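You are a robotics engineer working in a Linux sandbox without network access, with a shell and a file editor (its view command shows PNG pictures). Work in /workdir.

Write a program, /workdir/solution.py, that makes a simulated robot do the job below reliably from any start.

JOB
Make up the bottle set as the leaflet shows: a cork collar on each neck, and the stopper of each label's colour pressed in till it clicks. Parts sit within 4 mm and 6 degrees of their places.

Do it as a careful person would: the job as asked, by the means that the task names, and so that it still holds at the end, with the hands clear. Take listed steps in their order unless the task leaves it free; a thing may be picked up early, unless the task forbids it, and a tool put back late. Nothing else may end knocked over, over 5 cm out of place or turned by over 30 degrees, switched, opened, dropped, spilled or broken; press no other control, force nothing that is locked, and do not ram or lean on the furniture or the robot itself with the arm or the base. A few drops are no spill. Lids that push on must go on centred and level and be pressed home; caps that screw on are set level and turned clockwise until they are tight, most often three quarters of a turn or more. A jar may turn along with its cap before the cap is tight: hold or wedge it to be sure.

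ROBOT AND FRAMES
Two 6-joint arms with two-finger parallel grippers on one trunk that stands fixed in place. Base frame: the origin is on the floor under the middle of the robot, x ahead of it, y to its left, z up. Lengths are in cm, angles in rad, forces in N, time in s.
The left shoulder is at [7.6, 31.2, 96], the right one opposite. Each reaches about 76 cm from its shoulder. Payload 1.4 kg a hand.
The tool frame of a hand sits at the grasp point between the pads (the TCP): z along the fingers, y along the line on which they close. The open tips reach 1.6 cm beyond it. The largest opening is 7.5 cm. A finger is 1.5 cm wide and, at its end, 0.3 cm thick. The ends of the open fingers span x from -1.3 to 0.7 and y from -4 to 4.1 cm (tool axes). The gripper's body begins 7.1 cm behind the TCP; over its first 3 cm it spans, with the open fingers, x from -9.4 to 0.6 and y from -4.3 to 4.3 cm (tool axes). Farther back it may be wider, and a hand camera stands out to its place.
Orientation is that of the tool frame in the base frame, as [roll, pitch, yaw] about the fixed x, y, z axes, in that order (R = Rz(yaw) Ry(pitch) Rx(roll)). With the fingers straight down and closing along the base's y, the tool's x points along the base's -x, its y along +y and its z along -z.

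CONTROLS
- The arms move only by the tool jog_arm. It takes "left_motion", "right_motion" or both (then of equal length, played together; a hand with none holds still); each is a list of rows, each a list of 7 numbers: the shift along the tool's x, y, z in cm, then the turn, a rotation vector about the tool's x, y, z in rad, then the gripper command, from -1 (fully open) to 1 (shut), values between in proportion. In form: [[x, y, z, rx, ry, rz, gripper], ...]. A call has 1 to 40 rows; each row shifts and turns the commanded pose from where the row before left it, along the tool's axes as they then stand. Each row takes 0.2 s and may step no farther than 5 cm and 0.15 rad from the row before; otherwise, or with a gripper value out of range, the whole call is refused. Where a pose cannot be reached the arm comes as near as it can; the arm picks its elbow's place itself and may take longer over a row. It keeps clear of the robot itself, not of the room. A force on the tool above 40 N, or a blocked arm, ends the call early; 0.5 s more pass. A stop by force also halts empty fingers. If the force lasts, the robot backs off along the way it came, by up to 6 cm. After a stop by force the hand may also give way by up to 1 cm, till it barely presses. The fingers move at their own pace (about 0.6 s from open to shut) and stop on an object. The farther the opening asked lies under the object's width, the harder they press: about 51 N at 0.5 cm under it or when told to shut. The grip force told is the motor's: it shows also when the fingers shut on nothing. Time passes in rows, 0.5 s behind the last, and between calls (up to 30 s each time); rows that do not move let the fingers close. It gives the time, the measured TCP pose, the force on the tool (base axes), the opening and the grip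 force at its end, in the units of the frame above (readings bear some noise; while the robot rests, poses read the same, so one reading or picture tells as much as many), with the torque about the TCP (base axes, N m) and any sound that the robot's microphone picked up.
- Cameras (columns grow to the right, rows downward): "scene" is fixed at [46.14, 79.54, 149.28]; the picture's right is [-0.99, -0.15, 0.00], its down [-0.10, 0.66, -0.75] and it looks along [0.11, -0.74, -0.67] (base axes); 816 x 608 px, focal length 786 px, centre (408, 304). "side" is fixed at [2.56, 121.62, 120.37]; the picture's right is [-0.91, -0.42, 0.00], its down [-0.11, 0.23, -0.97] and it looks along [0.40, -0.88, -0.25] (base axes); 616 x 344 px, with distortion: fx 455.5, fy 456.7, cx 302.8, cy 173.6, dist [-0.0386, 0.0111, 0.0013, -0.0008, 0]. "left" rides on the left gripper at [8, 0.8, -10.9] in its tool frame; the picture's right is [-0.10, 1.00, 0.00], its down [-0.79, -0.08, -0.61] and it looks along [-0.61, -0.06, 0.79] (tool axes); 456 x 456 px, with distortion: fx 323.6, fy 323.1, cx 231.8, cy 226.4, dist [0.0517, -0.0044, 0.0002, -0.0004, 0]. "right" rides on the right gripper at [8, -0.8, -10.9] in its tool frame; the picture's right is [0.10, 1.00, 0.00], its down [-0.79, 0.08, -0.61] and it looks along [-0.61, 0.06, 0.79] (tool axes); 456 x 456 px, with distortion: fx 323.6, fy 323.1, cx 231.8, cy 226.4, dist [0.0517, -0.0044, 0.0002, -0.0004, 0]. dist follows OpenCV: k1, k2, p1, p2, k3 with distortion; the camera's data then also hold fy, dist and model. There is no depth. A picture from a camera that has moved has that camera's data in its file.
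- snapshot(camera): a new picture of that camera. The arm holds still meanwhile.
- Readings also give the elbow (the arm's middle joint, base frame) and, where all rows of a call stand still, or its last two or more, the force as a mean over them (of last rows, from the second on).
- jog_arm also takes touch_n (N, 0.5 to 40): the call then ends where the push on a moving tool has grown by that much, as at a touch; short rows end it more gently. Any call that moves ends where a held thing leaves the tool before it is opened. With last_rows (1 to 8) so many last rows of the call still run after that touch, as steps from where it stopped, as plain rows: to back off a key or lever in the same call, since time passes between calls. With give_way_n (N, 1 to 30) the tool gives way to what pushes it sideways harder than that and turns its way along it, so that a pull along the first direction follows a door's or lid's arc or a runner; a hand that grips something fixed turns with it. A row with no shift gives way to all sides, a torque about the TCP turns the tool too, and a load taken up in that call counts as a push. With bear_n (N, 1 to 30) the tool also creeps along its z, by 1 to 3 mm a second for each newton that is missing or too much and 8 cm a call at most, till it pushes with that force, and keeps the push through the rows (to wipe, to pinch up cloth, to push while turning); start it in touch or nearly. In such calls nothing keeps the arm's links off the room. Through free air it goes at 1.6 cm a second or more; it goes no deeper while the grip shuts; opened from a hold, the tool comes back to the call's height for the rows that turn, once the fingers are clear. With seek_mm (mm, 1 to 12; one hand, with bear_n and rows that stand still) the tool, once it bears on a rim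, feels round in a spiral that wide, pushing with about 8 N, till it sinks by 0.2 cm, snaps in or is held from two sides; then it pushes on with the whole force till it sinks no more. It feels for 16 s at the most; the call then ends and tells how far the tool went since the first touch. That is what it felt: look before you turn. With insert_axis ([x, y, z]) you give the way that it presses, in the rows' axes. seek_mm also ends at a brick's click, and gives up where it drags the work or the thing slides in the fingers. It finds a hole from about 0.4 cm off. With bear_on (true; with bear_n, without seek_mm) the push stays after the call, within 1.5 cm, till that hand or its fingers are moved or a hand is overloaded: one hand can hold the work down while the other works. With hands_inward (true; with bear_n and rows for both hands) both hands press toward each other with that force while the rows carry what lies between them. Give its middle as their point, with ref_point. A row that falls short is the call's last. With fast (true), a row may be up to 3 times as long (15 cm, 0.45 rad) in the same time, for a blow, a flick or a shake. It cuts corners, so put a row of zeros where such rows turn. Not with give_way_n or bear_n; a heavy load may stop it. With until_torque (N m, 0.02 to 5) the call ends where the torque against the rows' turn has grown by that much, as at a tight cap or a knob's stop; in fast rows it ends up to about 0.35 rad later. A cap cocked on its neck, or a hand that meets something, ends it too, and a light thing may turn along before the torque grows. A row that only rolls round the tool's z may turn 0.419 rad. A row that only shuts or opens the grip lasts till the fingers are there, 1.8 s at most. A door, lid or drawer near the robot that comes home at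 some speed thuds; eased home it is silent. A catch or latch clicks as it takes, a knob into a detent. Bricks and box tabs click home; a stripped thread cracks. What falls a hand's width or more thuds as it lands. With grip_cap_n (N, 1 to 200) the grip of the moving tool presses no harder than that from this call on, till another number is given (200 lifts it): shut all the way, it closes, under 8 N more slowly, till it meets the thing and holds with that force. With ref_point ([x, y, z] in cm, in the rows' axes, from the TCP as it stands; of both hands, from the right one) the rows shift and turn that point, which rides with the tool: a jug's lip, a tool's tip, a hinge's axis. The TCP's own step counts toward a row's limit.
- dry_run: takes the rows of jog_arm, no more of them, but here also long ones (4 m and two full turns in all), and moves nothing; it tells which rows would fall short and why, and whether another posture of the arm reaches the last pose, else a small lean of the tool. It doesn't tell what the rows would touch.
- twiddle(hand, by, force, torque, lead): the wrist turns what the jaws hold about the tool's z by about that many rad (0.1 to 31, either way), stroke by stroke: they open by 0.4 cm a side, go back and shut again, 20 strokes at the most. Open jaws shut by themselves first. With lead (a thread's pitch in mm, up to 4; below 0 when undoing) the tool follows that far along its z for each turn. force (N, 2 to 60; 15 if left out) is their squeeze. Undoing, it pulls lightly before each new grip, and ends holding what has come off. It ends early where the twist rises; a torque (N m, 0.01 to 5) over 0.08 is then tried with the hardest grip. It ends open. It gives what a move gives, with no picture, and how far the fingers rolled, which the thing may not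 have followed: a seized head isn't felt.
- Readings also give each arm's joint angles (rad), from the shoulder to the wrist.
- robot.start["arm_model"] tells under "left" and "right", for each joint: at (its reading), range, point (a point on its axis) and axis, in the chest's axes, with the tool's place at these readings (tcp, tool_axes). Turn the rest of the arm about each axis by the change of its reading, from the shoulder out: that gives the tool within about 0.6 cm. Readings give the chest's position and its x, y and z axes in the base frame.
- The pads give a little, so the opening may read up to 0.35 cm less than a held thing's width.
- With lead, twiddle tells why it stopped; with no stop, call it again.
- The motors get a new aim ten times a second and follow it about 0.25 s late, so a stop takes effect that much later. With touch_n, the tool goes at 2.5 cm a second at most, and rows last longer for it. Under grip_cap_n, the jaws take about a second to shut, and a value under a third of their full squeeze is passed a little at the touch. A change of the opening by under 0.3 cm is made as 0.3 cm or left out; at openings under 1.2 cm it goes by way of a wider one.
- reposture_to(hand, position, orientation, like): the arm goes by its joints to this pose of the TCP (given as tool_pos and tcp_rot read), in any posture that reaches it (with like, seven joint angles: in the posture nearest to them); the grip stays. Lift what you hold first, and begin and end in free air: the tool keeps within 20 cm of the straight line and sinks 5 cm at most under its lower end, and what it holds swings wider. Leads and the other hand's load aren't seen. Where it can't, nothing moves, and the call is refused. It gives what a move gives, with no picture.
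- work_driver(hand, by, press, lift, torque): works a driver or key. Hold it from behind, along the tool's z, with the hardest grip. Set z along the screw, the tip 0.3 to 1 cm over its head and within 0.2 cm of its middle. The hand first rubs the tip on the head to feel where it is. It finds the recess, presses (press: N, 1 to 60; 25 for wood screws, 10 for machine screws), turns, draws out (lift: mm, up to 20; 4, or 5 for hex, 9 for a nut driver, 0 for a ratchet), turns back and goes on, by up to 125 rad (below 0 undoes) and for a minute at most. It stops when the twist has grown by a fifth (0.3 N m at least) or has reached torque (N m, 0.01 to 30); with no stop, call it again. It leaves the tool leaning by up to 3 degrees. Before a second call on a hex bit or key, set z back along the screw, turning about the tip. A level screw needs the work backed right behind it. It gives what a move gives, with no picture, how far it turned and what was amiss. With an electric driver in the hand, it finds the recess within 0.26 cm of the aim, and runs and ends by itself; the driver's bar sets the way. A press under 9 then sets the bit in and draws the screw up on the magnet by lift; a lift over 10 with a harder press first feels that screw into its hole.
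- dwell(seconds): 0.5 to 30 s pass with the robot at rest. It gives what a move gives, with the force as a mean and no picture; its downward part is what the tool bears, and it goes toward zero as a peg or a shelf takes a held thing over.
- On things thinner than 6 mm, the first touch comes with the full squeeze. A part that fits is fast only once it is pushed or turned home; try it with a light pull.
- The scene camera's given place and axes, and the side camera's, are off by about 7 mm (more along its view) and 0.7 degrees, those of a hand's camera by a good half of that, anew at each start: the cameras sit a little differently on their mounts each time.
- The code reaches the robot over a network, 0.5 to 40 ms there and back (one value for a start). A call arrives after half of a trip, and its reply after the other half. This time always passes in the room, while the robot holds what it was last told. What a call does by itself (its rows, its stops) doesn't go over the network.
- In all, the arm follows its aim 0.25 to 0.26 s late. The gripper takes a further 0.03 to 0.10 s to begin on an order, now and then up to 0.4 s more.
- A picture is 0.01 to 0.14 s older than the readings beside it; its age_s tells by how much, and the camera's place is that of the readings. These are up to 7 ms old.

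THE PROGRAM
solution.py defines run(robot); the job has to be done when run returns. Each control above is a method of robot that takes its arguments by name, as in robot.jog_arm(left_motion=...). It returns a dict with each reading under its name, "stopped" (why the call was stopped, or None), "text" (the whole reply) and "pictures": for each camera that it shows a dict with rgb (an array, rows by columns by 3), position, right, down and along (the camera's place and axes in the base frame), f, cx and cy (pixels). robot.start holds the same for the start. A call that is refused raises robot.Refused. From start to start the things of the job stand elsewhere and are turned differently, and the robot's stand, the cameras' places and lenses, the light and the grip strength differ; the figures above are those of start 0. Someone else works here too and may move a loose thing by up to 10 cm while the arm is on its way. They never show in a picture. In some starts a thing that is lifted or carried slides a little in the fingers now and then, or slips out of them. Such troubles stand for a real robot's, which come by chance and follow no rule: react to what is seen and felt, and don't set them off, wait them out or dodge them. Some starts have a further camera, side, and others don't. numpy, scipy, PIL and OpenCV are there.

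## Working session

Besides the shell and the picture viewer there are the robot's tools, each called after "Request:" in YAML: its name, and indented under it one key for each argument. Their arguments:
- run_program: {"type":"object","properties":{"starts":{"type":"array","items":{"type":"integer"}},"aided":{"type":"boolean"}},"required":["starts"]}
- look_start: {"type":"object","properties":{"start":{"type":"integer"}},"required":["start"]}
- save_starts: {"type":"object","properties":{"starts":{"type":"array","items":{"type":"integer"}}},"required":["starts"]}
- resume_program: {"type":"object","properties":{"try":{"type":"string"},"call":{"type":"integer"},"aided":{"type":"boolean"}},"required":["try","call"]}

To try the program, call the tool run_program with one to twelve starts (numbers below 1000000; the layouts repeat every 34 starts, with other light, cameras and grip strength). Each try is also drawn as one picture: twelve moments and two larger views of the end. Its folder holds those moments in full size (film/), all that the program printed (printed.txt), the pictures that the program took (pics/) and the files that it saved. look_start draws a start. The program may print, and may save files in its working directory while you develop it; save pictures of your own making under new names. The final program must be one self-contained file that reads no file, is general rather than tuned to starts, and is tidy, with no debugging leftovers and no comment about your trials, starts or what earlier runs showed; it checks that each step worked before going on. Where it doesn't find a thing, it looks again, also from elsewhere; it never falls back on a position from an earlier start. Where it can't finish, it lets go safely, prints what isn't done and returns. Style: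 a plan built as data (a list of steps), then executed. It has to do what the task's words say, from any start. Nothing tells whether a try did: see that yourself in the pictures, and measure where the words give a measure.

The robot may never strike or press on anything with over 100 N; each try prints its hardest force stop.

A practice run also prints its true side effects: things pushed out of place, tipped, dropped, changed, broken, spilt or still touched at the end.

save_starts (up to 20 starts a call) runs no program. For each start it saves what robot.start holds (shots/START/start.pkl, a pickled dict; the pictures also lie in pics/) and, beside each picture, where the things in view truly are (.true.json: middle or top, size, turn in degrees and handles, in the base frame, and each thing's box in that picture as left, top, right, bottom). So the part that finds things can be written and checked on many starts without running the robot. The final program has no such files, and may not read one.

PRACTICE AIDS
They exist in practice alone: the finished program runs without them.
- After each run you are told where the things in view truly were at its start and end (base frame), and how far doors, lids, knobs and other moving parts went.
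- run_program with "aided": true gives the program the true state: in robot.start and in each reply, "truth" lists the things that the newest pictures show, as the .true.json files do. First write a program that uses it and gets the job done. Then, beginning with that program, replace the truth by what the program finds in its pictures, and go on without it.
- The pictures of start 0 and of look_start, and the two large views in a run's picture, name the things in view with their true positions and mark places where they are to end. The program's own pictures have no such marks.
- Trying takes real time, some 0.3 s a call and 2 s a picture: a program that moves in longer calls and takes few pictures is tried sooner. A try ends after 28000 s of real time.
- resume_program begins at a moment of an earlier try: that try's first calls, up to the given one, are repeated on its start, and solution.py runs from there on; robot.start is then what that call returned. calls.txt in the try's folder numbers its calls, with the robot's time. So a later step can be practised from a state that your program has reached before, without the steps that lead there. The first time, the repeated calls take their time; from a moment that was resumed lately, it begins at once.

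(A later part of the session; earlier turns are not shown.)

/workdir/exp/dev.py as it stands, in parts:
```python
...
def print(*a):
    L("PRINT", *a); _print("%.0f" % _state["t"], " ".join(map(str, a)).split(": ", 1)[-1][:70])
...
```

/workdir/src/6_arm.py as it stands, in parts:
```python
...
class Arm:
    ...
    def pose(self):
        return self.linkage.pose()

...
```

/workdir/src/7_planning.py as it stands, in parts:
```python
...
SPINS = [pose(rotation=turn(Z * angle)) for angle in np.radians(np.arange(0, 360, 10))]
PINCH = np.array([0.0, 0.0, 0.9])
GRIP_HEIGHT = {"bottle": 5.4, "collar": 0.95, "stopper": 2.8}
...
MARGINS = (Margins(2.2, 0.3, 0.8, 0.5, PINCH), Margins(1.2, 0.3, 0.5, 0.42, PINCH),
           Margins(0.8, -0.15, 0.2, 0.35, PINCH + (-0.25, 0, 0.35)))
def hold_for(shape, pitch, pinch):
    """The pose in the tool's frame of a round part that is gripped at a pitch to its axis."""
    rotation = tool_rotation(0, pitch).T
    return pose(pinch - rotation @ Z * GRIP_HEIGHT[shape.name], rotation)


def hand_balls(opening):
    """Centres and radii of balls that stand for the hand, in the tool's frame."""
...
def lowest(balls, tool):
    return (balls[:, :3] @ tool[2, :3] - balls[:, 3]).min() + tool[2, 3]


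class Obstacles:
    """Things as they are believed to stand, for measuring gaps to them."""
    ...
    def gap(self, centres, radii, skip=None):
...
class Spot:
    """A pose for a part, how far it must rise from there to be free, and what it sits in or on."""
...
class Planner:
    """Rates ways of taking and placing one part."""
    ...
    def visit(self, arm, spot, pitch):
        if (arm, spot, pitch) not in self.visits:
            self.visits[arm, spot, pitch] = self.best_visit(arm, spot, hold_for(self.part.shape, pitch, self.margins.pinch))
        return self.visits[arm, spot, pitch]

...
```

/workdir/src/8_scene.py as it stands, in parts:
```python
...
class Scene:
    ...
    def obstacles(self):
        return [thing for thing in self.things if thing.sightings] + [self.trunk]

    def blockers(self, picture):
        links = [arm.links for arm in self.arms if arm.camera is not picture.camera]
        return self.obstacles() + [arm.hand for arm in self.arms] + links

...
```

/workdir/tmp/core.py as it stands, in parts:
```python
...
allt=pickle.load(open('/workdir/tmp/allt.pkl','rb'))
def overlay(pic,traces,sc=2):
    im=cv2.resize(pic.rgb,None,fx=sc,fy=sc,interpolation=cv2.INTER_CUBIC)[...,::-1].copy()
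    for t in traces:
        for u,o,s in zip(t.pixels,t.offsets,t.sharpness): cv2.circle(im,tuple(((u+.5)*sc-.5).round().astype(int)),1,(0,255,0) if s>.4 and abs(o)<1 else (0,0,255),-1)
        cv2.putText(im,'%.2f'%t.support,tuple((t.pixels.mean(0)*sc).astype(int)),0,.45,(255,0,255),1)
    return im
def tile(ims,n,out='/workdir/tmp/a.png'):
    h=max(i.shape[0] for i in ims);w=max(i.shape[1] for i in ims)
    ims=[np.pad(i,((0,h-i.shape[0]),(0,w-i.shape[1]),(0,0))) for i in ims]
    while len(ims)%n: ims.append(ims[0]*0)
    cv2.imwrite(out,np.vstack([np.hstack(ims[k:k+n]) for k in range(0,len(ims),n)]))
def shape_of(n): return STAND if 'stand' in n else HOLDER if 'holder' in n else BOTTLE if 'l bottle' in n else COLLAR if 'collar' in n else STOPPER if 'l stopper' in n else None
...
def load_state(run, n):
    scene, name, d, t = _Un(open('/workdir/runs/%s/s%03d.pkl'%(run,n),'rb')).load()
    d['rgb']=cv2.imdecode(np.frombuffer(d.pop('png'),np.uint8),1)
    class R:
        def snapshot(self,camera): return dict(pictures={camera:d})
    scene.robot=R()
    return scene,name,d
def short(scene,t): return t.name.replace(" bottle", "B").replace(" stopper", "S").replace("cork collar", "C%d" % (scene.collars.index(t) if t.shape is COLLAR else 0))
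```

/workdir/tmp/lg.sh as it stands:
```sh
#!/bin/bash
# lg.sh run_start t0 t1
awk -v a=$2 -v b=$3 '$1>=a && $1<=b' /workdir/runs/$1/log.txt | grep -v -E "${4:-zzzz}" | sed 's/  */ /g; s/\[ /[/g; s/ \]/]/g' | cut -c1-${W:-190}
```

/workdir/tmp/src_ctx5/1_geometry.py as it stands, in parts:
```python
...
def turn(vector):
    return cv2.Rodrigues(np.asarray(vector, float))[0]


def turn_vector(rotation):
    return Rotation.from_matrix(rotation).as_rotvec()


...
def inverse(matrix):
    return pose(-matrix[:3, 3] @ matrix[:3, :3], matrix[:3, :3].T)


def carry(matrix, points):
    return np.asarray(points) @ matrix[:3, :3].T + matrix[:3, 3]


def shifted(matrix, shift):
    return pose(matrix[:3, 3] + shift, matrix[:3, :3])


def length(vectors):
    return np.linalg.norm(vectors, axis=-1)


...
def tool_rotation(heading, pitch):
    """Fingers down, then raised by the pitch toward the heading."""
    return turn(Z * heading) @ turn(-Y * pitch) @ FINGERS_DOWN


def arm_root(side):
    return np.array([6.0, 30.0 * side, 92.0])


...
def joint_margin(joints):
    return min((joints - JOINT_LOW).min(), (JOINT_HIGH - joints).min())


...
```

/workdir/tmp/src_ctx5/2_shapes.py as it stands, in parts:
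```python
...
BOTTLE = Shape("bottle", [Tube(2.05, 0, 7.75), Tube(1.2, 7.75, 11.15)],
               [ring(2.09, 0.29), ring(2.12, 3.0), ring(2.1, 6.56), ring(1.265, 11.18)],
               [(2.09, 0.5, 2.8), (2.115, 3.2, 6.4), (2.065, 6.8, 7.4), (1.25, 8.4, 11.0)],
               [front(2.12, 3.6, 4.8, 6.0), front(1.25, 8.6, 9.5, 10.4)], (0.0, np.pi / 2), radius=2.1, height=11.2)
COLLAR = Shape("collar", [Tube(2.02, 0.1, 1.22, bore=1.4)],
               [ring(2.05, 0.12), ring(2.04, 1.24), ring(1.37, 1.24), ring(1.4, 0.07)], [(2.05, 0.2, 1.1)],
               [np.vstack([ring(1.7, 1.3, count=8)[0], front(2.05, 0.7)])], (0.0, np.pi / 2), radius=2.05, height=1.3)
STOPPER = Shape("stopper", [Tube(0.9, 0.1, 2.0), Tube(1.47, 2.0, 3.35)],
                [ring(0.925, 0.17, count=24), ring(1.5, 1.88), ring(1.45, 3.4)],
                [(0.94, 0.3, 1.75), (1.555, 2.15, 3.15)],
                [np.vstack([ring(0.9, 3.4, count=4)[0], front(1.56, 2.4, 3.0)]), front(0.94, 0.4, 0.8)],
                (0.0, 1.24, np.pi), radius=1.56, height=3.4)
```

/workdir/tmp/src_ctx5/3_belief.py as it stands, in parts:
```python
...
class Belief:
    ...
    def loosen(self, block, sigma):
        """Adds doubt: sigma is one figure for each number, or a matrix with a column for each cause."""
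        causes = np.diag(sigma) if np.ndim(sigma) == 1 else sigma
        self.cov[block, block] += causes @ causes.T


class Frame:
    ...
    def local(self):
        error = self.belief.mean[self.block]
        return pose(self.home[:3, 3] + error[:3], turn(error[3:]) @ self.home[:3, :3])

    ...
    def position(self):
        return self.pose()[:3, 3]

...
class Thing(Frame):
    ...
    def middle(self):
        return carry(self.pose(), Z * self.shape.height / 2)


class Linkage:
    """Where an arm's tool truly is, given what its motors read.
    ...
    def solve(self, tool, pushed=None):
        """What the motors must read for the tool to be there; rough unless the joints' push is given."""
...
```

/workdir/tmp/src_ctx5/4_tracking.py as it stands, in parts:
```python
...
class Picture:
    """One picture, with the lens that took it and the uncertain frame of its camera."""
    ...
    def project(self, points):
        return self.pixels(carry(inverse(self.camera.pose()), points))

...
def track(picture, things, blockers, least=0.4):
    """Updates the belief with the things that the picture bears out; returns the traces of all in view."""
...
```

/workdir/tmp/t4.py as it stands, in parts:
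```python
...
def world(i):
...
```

```bash
cd /workdir && python3 - <<'EOF'
import pickle,numpy as np
R=pickle.load(open('/workdir/tmp/t9.pkl','rb'))
for r in R:
    if r[0]=='held' and (r[6]>0.22 or r[5]-r[4]>0.08): print(r[1],r[2],r[3],np.round(r[4:],2))
    if r[0]=='st' and r[4]<0.45 and r[7]>0.5 and r[10]<65 and r[3]!='clearB': print(r[1],r[2],r[3],np.round(r[4:12],2),r[12:])
EOF
W=170 tmp/lg.sh 020_start0 420 475 "zzz"; W=420 tmp/lg.sh 020_start23 470 480 "look|hold"
```

```text
020_start0 39 C1 [0.69 0.58 0.32]
020_start0 40 C1 [0.62 0.64 0.35]
020_start0 45 C0 [0.66 0.61 0.29]
020_start0 60 whiteS [0.000e+00 0.000e+00 1.900e-01 1.000e+00 3.308e+01 4.000e-02 3.902e+01
 4.629e+01] (False, 'right')
020_start0 68 whiteS [ 0.37  0.51  0.07  1.   51.92  0.94 10.57 15.07] (False, 'left')
020_start0 69 whiteS [0.56 0.75 0.46]
020_start0 70 whiteS [0.69 0.69 0.79]
020_start0 71 whiteS [0.72 0.83 0.52]
020_start18 36 greenB [0.77 0.86 0.21]
020_start18 82 whiteS [0.52 0.69 0.45]
020_start18 86 whiteS [2.700e-01 2.800e-01 1.000e-02 1.000e+00 5.411e+01 8.500e-01 1.399e+01
 2.060e+01] (True, 'right')
020_start20 33 C0 [0.58 0.75 1.44]
020_start20 34 C0 [0.63 0.73 0.19]
020_start20 35 C0 [0.62 0.56 0.35]
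020_start20 39 C1 [0.7  0.72 1.8 ]
020_start23 17 brownB [0.58 0.83 0.28]
020_start23 71 whiteS [0.56 0.71 0.96]
020_start23 74 whiteS [0.49 0.72 0.39]
020_start7 73 C3 [ 0.29  0.29  0.07  0.55 60.15  0.88 33.48 22.01] (True, 'right')
 421.9 press off [-0.17 0.42 0.03] F [-1.4 -0.5 -1.] c-q [3 -15 -1 15 0 -4] arg 0 w 3.02
 423.0 ease off [-0.19 0.41 0.] F [-5.2 -3.1 -2.1] c-q [0 -2 -3 2 -2 0] w 3.02
 424.4 set_opening off F [-6.9 -4.8 -1.4] c-q [0 -2 -2 1 -3 -1] arg 5.32 w 5.32
 425.9 glide err [0.03 -0.02 -0.02] 0.3deg F [8.1 5. 1.3]
 425.9 look 57 right brownB:0.79 blueB:0.85 blackS:0.75 yellowS:0.85 C0:0.77 C1:0.84 C3:0.74 
 425.9 VISIT press the white stopper into the blue bottle right take pitch 50 cost 0.0 open 5.3 at [67.32 -25.51 74.] q [0.09 1.05 1.3 -0.03 1.63 0.1] cpu 50
 430.8 look 58 right whiteS:0.84 C2:0.85 
 434.7 glide err [-0.08 -0.08 0.02] 0.3deg F [-8.3 0.7 2.1]
 434.7 look 59 right whiteS:0.00 C2:0.60 
 436.0 glide err [0.02 -0.07 0.06] 0.3deg F [-7.8 -0.9 1.6]
 437.6 set_opening off F [-6.2 -0.8 2.5] c-q [4 24 -15 -16 7 -8] arg 0 w 0.0
 439.1 set_opening off F [-5.4 -0.9 3.] c-q [3 23 -12 -14 8 -8] arg 5.32 w 5.3
 439.1 PRINT press the white stopper into the blue bottle: the fingers did not close on the white stopper
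 440.2 set_opening off F [1.1 1.5 0.8] c-q [-5 -6 3 7 7 4] arg 6.3 w 6.26
 441.4 set_opening off F [-5.1 -1.7 1.7] c-q [3 23 -12 -14 8 -8] arg 5.32 w 5.3
 444.8 glide err [0.15 0.08 0.08] 0.2deg F [4.9 -0.6 0.1]
 448.9 look 60 right holder:0.97 whiteS:0.00 C2:0.85 NEW whiteS[60.26 -33.53 75.37]tilt71
 448.9 VISIT press the white stopper into the blue bottle right take pitch 110 cost 0.3 open 5.3 at [59.21 -34.75 74.82] q [-0.16 1.11 1.06 0.63 1.01 -0.87] cpu 64
 465.7 look 61 right stand:0.79 holder:0.96 greenB:0.66 brownB:0.60 blueB:0.80 clearB:0.71 blackS:0.78 whiteS:0.58 yellowS:0.69 C2:0.84 C3:0.62 
 468.7 glide err [-0.07 -0.2 -0.03] 0.3deg F [-10.6 1.6 1.5]
 468.7 look 62 right whiteS:0.46 C2:0.69 
 470.2 glide err [-0.16 -0.01 -0.19] 0.4deg F [-1.1 -1.6 2.1]
 471.5 set_opening off F [-0.2 -0.4 3.] c-q [8 23 4 -5 10 8] arg 0 w 3.07
 474.2 glide err [0.02 0.42 -0.37] 0.7deg F [-0.6 2. -4.1]
 474.2 look 63 right whiteS:0.69 stand:0.83 holder:0.97 greenB:0.66 brownB:0.63 blueB:0.74 clearB:0.73 blackS:0.78 yellowS:0.59 C3:0.59 
 474.2 hold [-0.24 -0.01 0.71] pitch 108.5 w 3.07
 474.2 VISIT press the white stopper into the blue bottle right held pitch 109 cost 0.4 open 5.3 at [47. -1.61 74.82] q [0.51 0.97 1.33 0.54 1. -0.91] cpu 74
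 470.8 line_up off [0.2 -0.13 2.13] F [2. 2.5 0.] c-q [6 -4 1 17 0 -1] w 2.99
 470.8 miss [-0.01 0.17]
 472.7 sink off [0. 0.14 0.78] F [-0.3 -3.9 1.4] c-q [3 27 -8 4 0 1] w 2.99
 474.2 glide err [-0.06 0.1 0.28] 0.9deg F [0.6 8. 0.7] off [0.07 -0.03 0.19]
 475.6 press off [0.19 -0.05 0.1] F [0.6 7.5 7.6] c-q [-3 24 17 5 -75 3] arg 6 w 2.99
 476.9 press off [0.24 0.11 -0.06] F [-1.2 -0.6 8.1] c-q [-4 53 30 7 -124 5] arg 11 w 2.99
 477.8 TEXT t: 477.8 | left_tool_pos: [19.1, 39.43, 103.08] | left_tcp_rot: [-3.138, 0.082, -2.506] | left_contact_force: [0.9, 1.7, 0.5] | left_torque: [0.04, 0.0, -0.09] | left_gripper_width: 5.31 | left_grasp_force: 0.1 | left_joint angles: [-0.627, -0.304, 0.0, 1.866, 1.497, 1.569, 0.007] | left_elbow: [1.2, 26.51, 121.2] | right_tool_pos: [25.64, 12.46, 87.85] | right_tcp_rot: [-3.056, -0.325, -0.358] | right_co
 477.8 PRINT press the white stopper into the blue bottle: the right arm stopped: it fell short
 478.9 set_opening off F [1. 0.3 0.4] c-q [2 -3 -2 8 6 8] arg 5.32 w 5.31
 480.0 set_opening off [0.08 0.11 -0.2] F [0.1 -0.3 11.2] c-q [0 1 -1 1 0 0] arg 0 w 2.99
```

```bash
cd /workdir && export OMP_NUM_THREADS=1 OPENBLAS_NUM_THREADS=1; cat > tmp/t10.py <<'EOF'
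exec(open('/workdir/tmp/core.py').read())
ims=[]
for run,n in (('020_start20',33),('020_start20',39),('020_start23',71),('020_start0',69)):
    scene,name,d=load_state(run,n); pic=Picture(d,scene.cameras[name]); b=scene.belief
    arm=next(a for a in scene.arms if a.name==name)
    m,c=b.mean.copy(),b.cov.copy(); part=arm.load; down=-arm.pose()[2,:3]; swing=np.r_[np.cross(Y,part.local()[:3,3]-PINCH),Y]
    for slide,angle in ((0.08,0.012),(0.6,0.15)):
        b.mean,b.cov=m.copy(),c.copy()
        b.loosen(part.block,np.c_[np.r_[down*slide,0,0,0],np.r_[X*slide/2,0,0,0],swing*angle])
        tr=track(pic,[part],scene.blockers(pic)).get(part); h=part.local()
        print(run,n,round(tr.support,2),carry(h,Z*GRIP_HEIGHT[part.shape.name]),np.degrees(np.arctan2(-h[0,2],-h[2,2])).round(1),arm.width)
        im=overlay(pic,[tr],3); u=(pic.project(part.middle())*3).astype(int).clip(190,1368-190); ims.append(im[u[1]-190:u[1]+190,u[0]-190:u[0]+190])
for n in (58,59,60,68): ims.append(cv2.resize(cv2.imread('/workdir/runs/020_start0/o%03d.jpg'%n),(380,380),interpolation=cv2.INTER_AREA))
tile(ims,4)
EOF
python3 tmp/t10.py
```

```text
020_start20 33 0.58 [-0.172  0.013  0.805] 51.3 3.86
020_start20 33 0.75 [-1.273 -0.009 -0.107] 45.4 3.86
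020_start20 39 0.7 [ 0.072 -0.007  0.789] 45.1 3.96
020_start20 39 0.72 [ 1.501 -0.003  1.854] 60.5 3.96
020_start23 71 0.56 [-0.011 -0.023  0.817] -23.9 2.99
020_start23 71 0.71 [ 0.543 -0.069  0.022] -28.4 2.99
020_start0 69 0.56 [0.23  0.028 0.705] -20.0 3.04
020_start0 69 0.75 [0.606 0.032 0.378] -22.2 3.04
```

View /workdir/tmp/a.png

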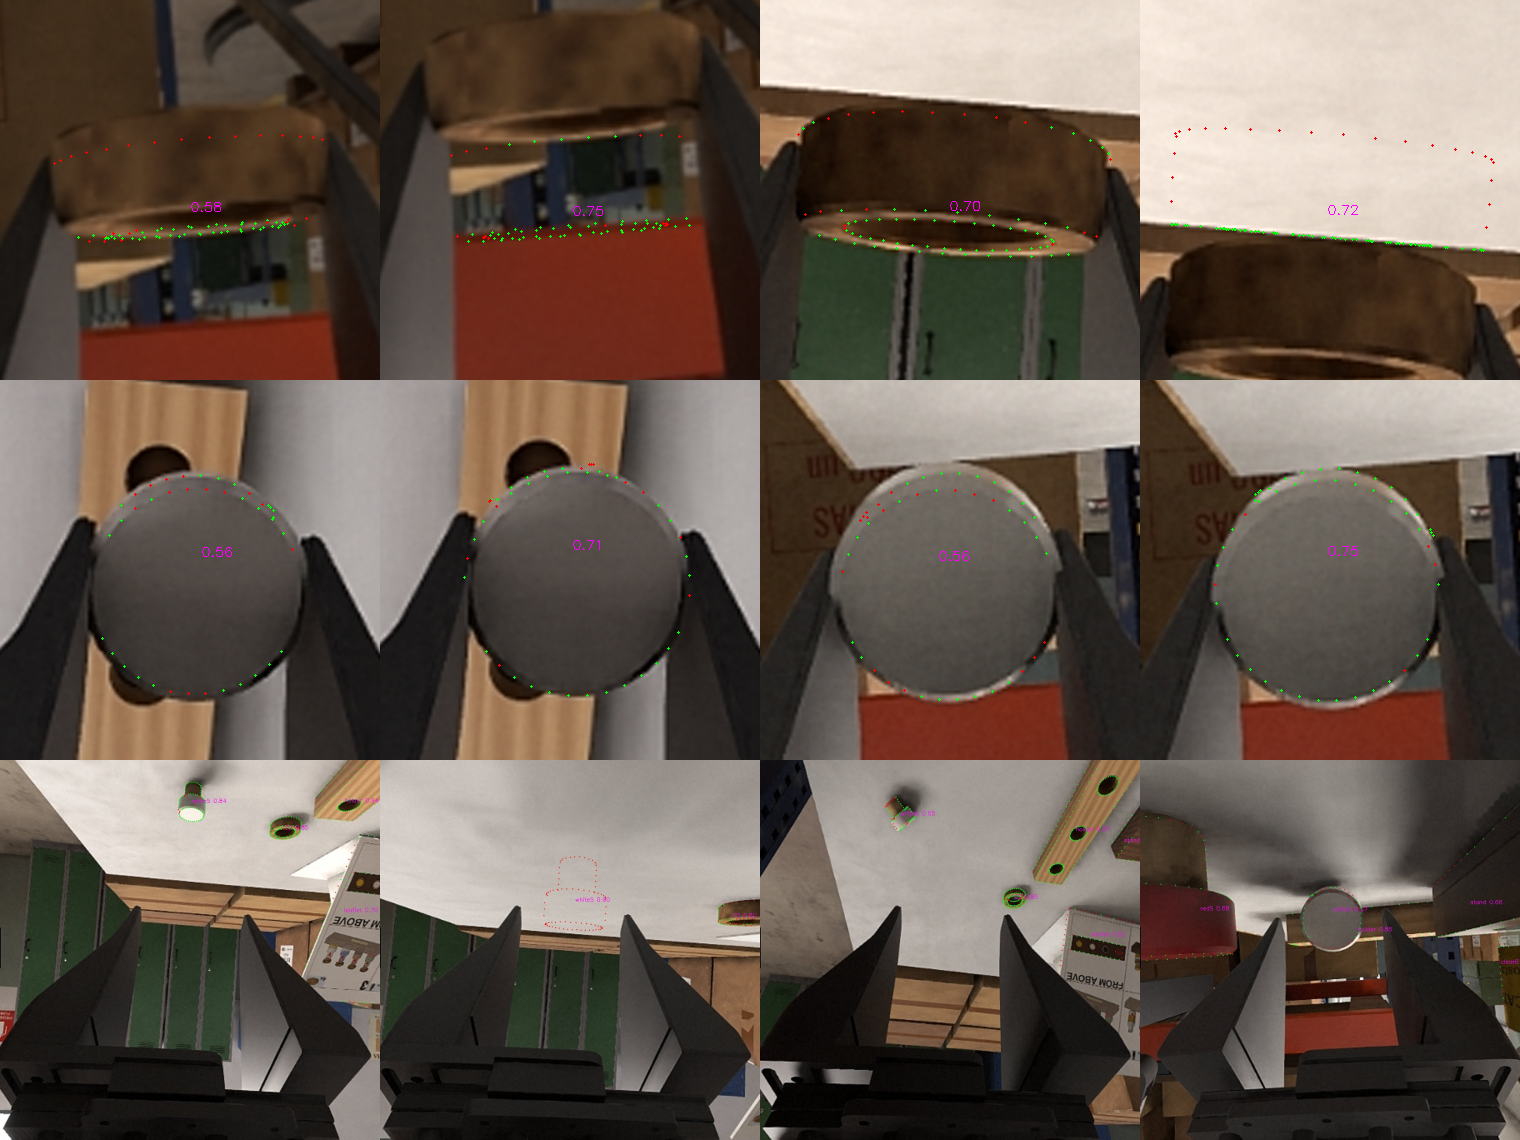

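```bash
cd /workdir && export OMP_NUM_THREADS=1 OPENBLAS_NUM_THREADS=1; grep -h "TEXT" runs/020_start23/log.txt | cut -c1-60; grep -n "look" runs/020_start0/log.txt | awk '$2>280 && $2<330' | cut -c1-80; cat > tmp/t11.py <<'EOF'
exec(open('/workdir/tmp/core.py').read())
scene,name,d=load_state('020_start0',int(sys.argv[1]))
arm=scene.arms[1]; b=scene.belief
for t in scene.things: print(short(scene,t),t.middle()[:2],end='; ')
print('\nroot',arm.linkage.root.pose()[:3,3],turn_vector(arm.linkage.root.pose()[:3,:3]),'off',b.mean[arm.linkage.terms[0]],'yield',b.mean[arm.linkage.terms[1]])
part=max(scene.collars,key=lambda c:c.position()[0])
P=Planner(scene.arms,scene.obstacles(),part,MARGINS[2])
for p in (40,45,47.5,50,52.5,55,57.5,60):
    hold=hold_for(COLLAR,np.radians(p),MARGINS[2].pinch); best=None
    for spin in SPINS:
        w=part.pose()@spin@inverse(hold); q=arm.linkage.solve(w)
        if q is not None and (best is None or q[2]>best[0][2]): best=q,w
    w=part.pose()@inverse(hold)
    print(p,None if best is None else best[0],'low',lowest(P.hand,w)-74,lowest(P.hand[P.hand[:,2]<-3],w)-74, P.visit(arm,Spot(part.pose()),np.radians(p)) is not None)
EOF
python3 tmp/t11.py 46
```

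```text
 477.8 TEXT t: 477.8 | left_tool_pos: [19.1, 39.43, 103.08] 
169: 282.0 look 46 left C0:0.67 greenB:0.68 brownB:0.70 blueB:0.87 clearB:0.74 C
172: 283.9 look 47 left C0:0.67 brownB:0.84 blueB:0.83 clearB:0.77 C1:0.84 
183: 298.0 look 48 left greenB:0.65 brownB:0.71 blueB:0.87 clearB:0.74 C0:0.90 C
205: 320.4 look 49 left stand:0.91 holder:0.95 greenB:0.77 brownB:0.78 blueB:0.8
stand [56.233 13.877]; holder [55.061 -8.583]; leaflet [76.764 20.289]; greenB [55.862 25.263]; brownB [55.999 17.662]; blueB [56.455 10.07 ]; clearB [56.721  2.506]; redS [43.346  8.143]; blackS [65.628 12.759]; whiteS [ 67.331 -25.519]; yellowS [ 41.125 -13.462]; C0 [53.019 18.558]; C1 [56.449 10.059]; C2 [ 73.506 -11.931]; C3 [56.749  2.591]; 
root [  4.713 -29.907  91.94 ] [-0.002 -0.019 -0.002] off [ 0.001  0.005 -0.001 -0.054  0.001 -0.04 ] yield [ 0.     0.001  0.     0.004  0.015 -0.   ]
40 None low 0.2244451043299307 3.873352372139138 False
45 None low 0.17218254069479144 2.5652543263816483 False
47.5 None low 0.1482479988880243 1.9048261466558358 False
50 None low 0.12583963758399364 1.2418189783565765 False
52.5 None low 0.10500011237201079 0.5755314107316991 False
55 [0.275 1.491 0.552 0.207 1.646 0.102] low -0.16038420685814003 -0.16038420685814003 False
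57.5 [0.276 1.438 0.695 0.073 1.65  0.099] low -0.894947567734647 -0.894947567734647 False
60 [ 0.277  1.407  0.796 -0.04   1.653  0.096] low -1.626760388790501 -1.626760388790501 False
```

```bash
cd /workdir && export OMP_NUM_THREADS=1 OPENBLAS_NUM_THREADS=1; cat tmp/t4.py | head -50; cat > tmp/t12.py <<'EOF'
exec(open('/workdir/tmp/core.py').read())
for s in range(34):
    T=allt[s]; T=list(T.values()) if isinstance(T,dict) else T
    out=[]
    for t in T:
        if shape_of(t['name']) in (BOTTLE,COLLAR,STOPPER):
            r=min(length(np.array(t['centre'][:2])-arm_root(sd)[:2]) for sd in (1,-1))
            if r>63: out.append('%s %.1f'%(t['name'].split()[-1],r))
    if out: print(s,out)
for t in (allt[27].values() if isinstance(allt[27],dict) else allt[27]): print(t['name'],t['centre'],t['yaw'])
EOF
python3 tmp/t12.py
```

```text
from core import *
class Fake:
    def __init__(s,i): s.start=pickle.load(open(f'/workdir/shots/{i}/start.pkl','rb'))
def world(i):
    J=Job(Fake(i));S=J.scene;cs=list(S.collars)
    S.leaflet.attach(None,pose((max(t["centre"][0] for t in allt[i])+4,5,74),turn(-Z*np.pi/2)),np.zeros(6))
    for t in allt[i]:
        sh=shape_of(t['name']) or LEAFLET;P=true_pose(t)@pose((0,-9.65*(sh is LEAFLET),0))
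        th=cs.pop() if sh is COLLAR else [x for x in S.things if x.shape is sh and (not sh.walls or x.name.split()[0]==t['name'].split()[0])][0]
        if t['tilt'] and sh.walls: P=sh.resting(sh.tilts[1],1.,P[:2,3])
        th.attach(None,P,np.zeros(6));th.sightings=2
    S.footprints=[t.position()[:2] for t in S.things if t.sightings];return J
if __name__=='__main__':
  pass
  for i in map(int,sys.argv[1:]):
    J=world(i);S=J.scene;out=[];t0=time.time()
    for st in make_plan(S):
        o=''
        for k in range(4):
            for play in MARGINS:
                v=Planner(J.arms,S.obstacles(),st.part,play).next_visits(Spot(st.part.pose()),st.spot(),S.free_places())
                if v: break
            if not v: o+='---';break
            o+='%s%+d%s'%(v[0].arm.name[0],round(np.degrees(np.arctan2(-v[0].hold[0,2],-v[0].hold[2,2]))),'*'*[m.play for m in MARGINS].index(play.play))+('(%.0f)'%(v[0].cost+v[1].cost) if v[0].cost+v[1].cost>1.5 else '')
            if v[1].spot.base: break
            st.part.attach(None,v[1].spot.place,np.zeros(6));o+='>'
        st.part.attach(st.base,pose(st.seat),np.zeros(6));out.append(o)
    print('%2d'%i,' '.join(out),'%.0fs'%(time.time()-t0),flush=True)
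0 ['collar 69.8']
3 ['collar 66.6', 'collar 65.0', 'stopper 66.3']
9 ['bottle 64.0', 'stopper 67.1']
14 ['collar 64.9']
17 ['stopper 68.6']
21 ['collar 63.6']
27 ['bottle 63.1', 'collar 67.5', 'stopper 71.4']
bottle stand [57.1, -0.5, 75.5] -90.0
green trial bottle [65.7, 9.5, 79.6] 6.0
cork neck collar [42.1, -17.3, 74.6] 83.0
brown trial bottle [47.1, 9.5, 79.6] 99.0
cork neck collar [70.7, -49.4, 74.6] 140.0
blue trial bottle [45.3, 21.9, 79.6] -63.0
cork neck collar [44.0, -10.3, 74.6] -15.0
clear trial bottle [57.6, 32.0, 79.6] -65.0
cork neck collar [44.2, -37.3, 74.6] 16.0
red trial stopper [45.5, 2.4, 75.7] -164.0
black trial stopper [55.1, -37.3, 75.7] 83.0
white trial stopper [50.5, -46.8, 75.7] -152.0
yellow trial stopper [72.2, -3.2, 75.7] -1.0
stopper holder [55.0, -28.5, 75.2] -90.0
```

View /workdir/shots/27/pics/000_scene.png

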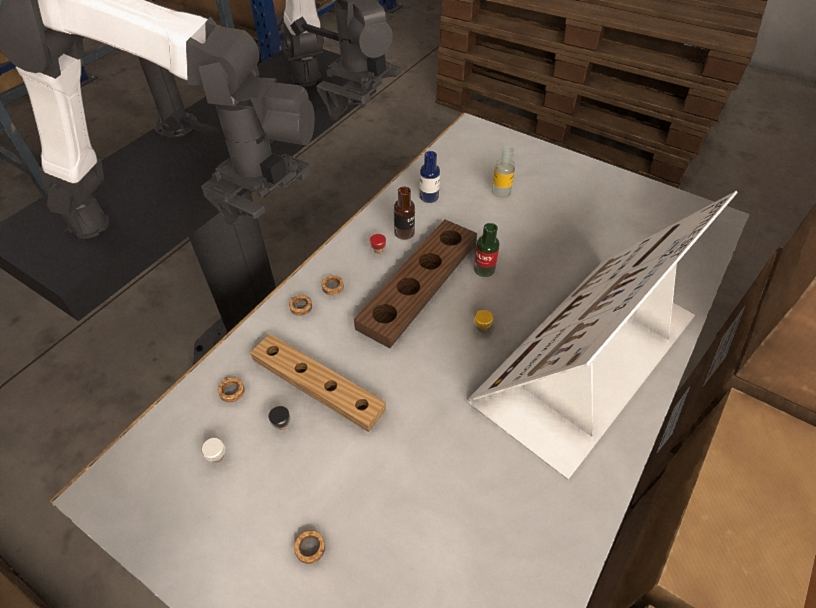

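```bash
cd /workdir/tmp && export OMP_NUM_THREADS=1 OPENBLAS_NUM_THREADS=1; python3 - <<'EOF'
import pickle,glob,re
for f in sorted(glob.glob('/workdir/runs/0[12][90]_*/log.txt')):
    for l in open(f):
        if ' END' in l: print(re.findall(r"array\(\[([^\]]*)\]",l)[0].split(',')[3],re.findall(r"array\(\[([^\]]*)\]",l)[2].split(',')[3],end=' | ')
EOF
cat > t13.py <<'EOF'
from t4 import *
import itertools
J=world(27);S=J.scene;arm=J.arms[1];part=S.stoppers[3]
obs=Obstacles(t for t in S.obstacles() if t is not part)
hand=hand_balls(4.3)
m0=J.belief.mean.copy()
for bent in (-1,0,1):
  J.belief.mean=m0.copy(); J.belief.mean[arm.linkage.root.block.start:arm.linkage.terms[0].stop]+=bent*np.array(Linkage.BENT_WRIST)
  for ahead in (0.3,0.9):
    res={}
    for lean in (0,10,20,30,40,50):
        best=(-9,)
        for pitch,yaw,sg in itertools.product(np.arange(46,72,1.5),np.arange(-30,76,4),(1,-1)):
            p=np.radians(pitch)
            R=turn(Z*np.radians(yaw))@turn(X*sg*np.radians(lean))@tool_rotation(0,p)
            pin=PINCH+ahead*np.array([-np.cos(p),0,np.sin(p)])
            w=pose(part.position()+Z*2.8-R@pin,R)
            q=arm.linkage.solve(w)
            if q is None or q[2]<0.35 or joint_margin(q)<0.03: continue
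            g=min(obs.gap(carry(w,hand[:,:3]),hand[:,3]),lowest(hand,w)-74)
            if g>best[0]: best=(g,pitch,yaw,sg)
        res[lean]=np.round(best,1).tolist()
    print(bent,ahead,res)
EOF
python3 t13.py
```

```text
  0.06  -0.03 |   0.04  0.02 |  -0.02  -0.   |  -0.05   0.04 |  -0.01   0.1  |   0.06   0.03 |  -0.07  -0.02 |   0.08  -0.01 |   0.03   0.06 |  -0.06   0.01 |  -0.02  -0.06 |   0.03   0.01 |  0.05   0.04 |   0.01   0.   |   0.02  -0.02 |   0.04   0.07 |  -0.02  0.   |  -0.02  -0.05 | -1 0.3 {0: [-1.3, 65.5, 46.0, 1.0], 10: [-1.0, 62.5, 50.0, -1.0], 20: [-0.1, 59.5, 58.0, -1.0], 30: [0.8, 52.0, 62.0, -1.0], 40: [0.6, 46.0, 62.0, -1.0], 50: [0.4, 46.0, 66.0, -1.0]}
-1 0.9 {0: [-1.3, 65.5, 46.0, 1.0], 10: [-0.7, 62.5, 54.0, -1.0], 20: [0.7, 56.5, 58.0, -1.0], 30: [0.8, 49.0, 62.0, -1.0], 40: [0.6, 46.0, 62.0, -1.0], 50: [0.4, 46.0, 70.0, -1.0]}
0 0.3 {0: [-1.1, 64.0, 50.0, 1.0], 10: [-0.3, 59.5, 54.0, -1.0], 20: [1.2, 55.0, 62.0, -1.0], 30: [0.8, 46.0, 62.0, -1.0], 40: [0.6, 46.0, 62.0, -1.0], 50: [0.4, 46.0, 66.0, -1.0]}
0 0.9 {0: [-0.9, 64.0, 54.0, 1.0], 10: [0.1, 59.5, 58.0, -1.0], 20: [1.2, 53.5, 62.0, -1.0], 30: [0.8, 46.0, 62.0, -1.0], 40: [0.6, 46.0, 62.0, -1.0], 50: [0.4, 46.0, 70.0, -1.0]}
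1 0.3 {0: [-0.3, 61.0, 54.0, 1.0], 10: [0.6, 58.0, 58.0, -1.0], 20: [1.2, 49.0, 62.0, -1.0], 30: [0.8, 46.0, 62.0, -1.0], 40: [0.6, 46.0, 62.0, -1.0], 50: [0.4, 46.0, 66.0, -1.0]}
1 0.9 {0: [0.3, 49.0, 18.0, 1.0], 10: [1.0, 56.5, 62.0, -1.0], 20: [1.2, 49.0, 62.0, -1.0], 30: [0.8, 46.0, 62.0, -1.0], 40: [0.6, 46.0, 62.0, -1.0], 50: [0.4, 46.0, 70.0, -1.0]}
```

```bash
cd /workdir/tmp && export OMP_NUM_THREADS=1 OPENBLAS_NUM_THREADS=1; cat > t14.py <<'EOF'
from t4 import *
import itertools
J=world(0);S=J.scene;arm=J.arms[1]
m0=J.belief.mean.copy()
def reach(w):
    lo,hi=55,80
    for _ in range(9):
        r=(lo+hi)/2; q=arm.linkage.solve(shifted(w,(6+r,-30,74)))
        lo,hi=(r,hi) if q is not None and q[2]>0.35 and joint_margin(q)>0.03 else (lo,r)
    return lo
for bent in (-1.5,0):
  J.belief.mean=m0.copy(); J.belief.mean[arm.linkage.root.block.start:arm.linkage.terms[0].stop]+=bent*np.array(Linkage.BENT_WRIST)
  for name,h,hand,leans in (('collar',0.95,hand_balls(4.9),(0,5,10,15)),('stopper',2.8,hand_balls(3.9),(0,20))):
   for ahead in (0.4,1.1):
    res={}
    for lean in leans:
        best=(0,)
        for pitch,yaw in itertools.product(np.arange(46,68,1.),np.arange(-50,51,10)):
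            p=np.radians(pitch)
            R=turn(Z*np.radians(yaw))@turn(X*np.radians(lean))@tool_rotation(0,p)
            pin=PINCH+ahead*np.array([-np.cos(p),0,np.sin(p)])
            w=pose(Z*h-R@pin,R); w=shifted(w,Z*max(0,0.05-lowest(hand[hand[:,2]>-3],w)))
            if lowest(hand[hand[:,2]<-3],w)<0.2: continue
            r=reach(w)
            if r>best[0]: best=(r,pitch,yaw,carry(w,pin)[2])
        res[lean]=np.round(best,1).tolist()
    print(bent,name,ahead,res)
EOF
python3 t14.py
```

```text
-1.5 collar 0.4 {0: [69.1, 53.0, 0.0, 1.0], 5: [69.1, 53.0, -10.0, 1.1], 10: [69.7, 54.0, -10.0, 1.4], 15: [70.0, 54.0, -20.0, 1.6]}
-1.5 collar 1.1 {0: [69.8, 53.0, 0.0, 1.0], 5: [69.8, 53.0, -10.0, 1.1], 10: [70.4, 54.0, -10.0, 1.4], 15: [70.6, 54.0, -20.0, 1.6]}
-1.5 stopper 0.4 {0: [71.2, 60.0, 0.0, 2.8], 20: [71.5, 58.0, -20.0, 2.8]}
-1.5 stopper 1.1 {0: [71.9, 60.0, 0.0, 2.8], 20: [72.1, 58.0, -20.0, 2.8]}
0 collar 0.4 {0: [71.1, 53.0, 0.0, 1.0], 5: [71.1, 53.0, -10.0, 1.1], 10: [71.7, 54.0, -10.0, 1.4], 15: [71.9, 54.0, -20.0, 1.6]}
0 collar 1.1 {0: [71.7, 53.0, 0.0, 1.0], 5: [71.8, 53.0, -10.0, 1.1], 10: [72.3, 54.0, -10.0, 1.4], 15: [72.6, 54.0, -20.0, 1.6]}
0 stopper 0.4 {0: [73.2, 60.0, 0.0, 2.8], 20: [73.5, 58.0, -20.0, 2.8]}
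0 stopper 1.1 {0: [73.8, 60.0, 0.0, 2.8], 20: [74.1, 58.0, -20.0, 2.8]}
```

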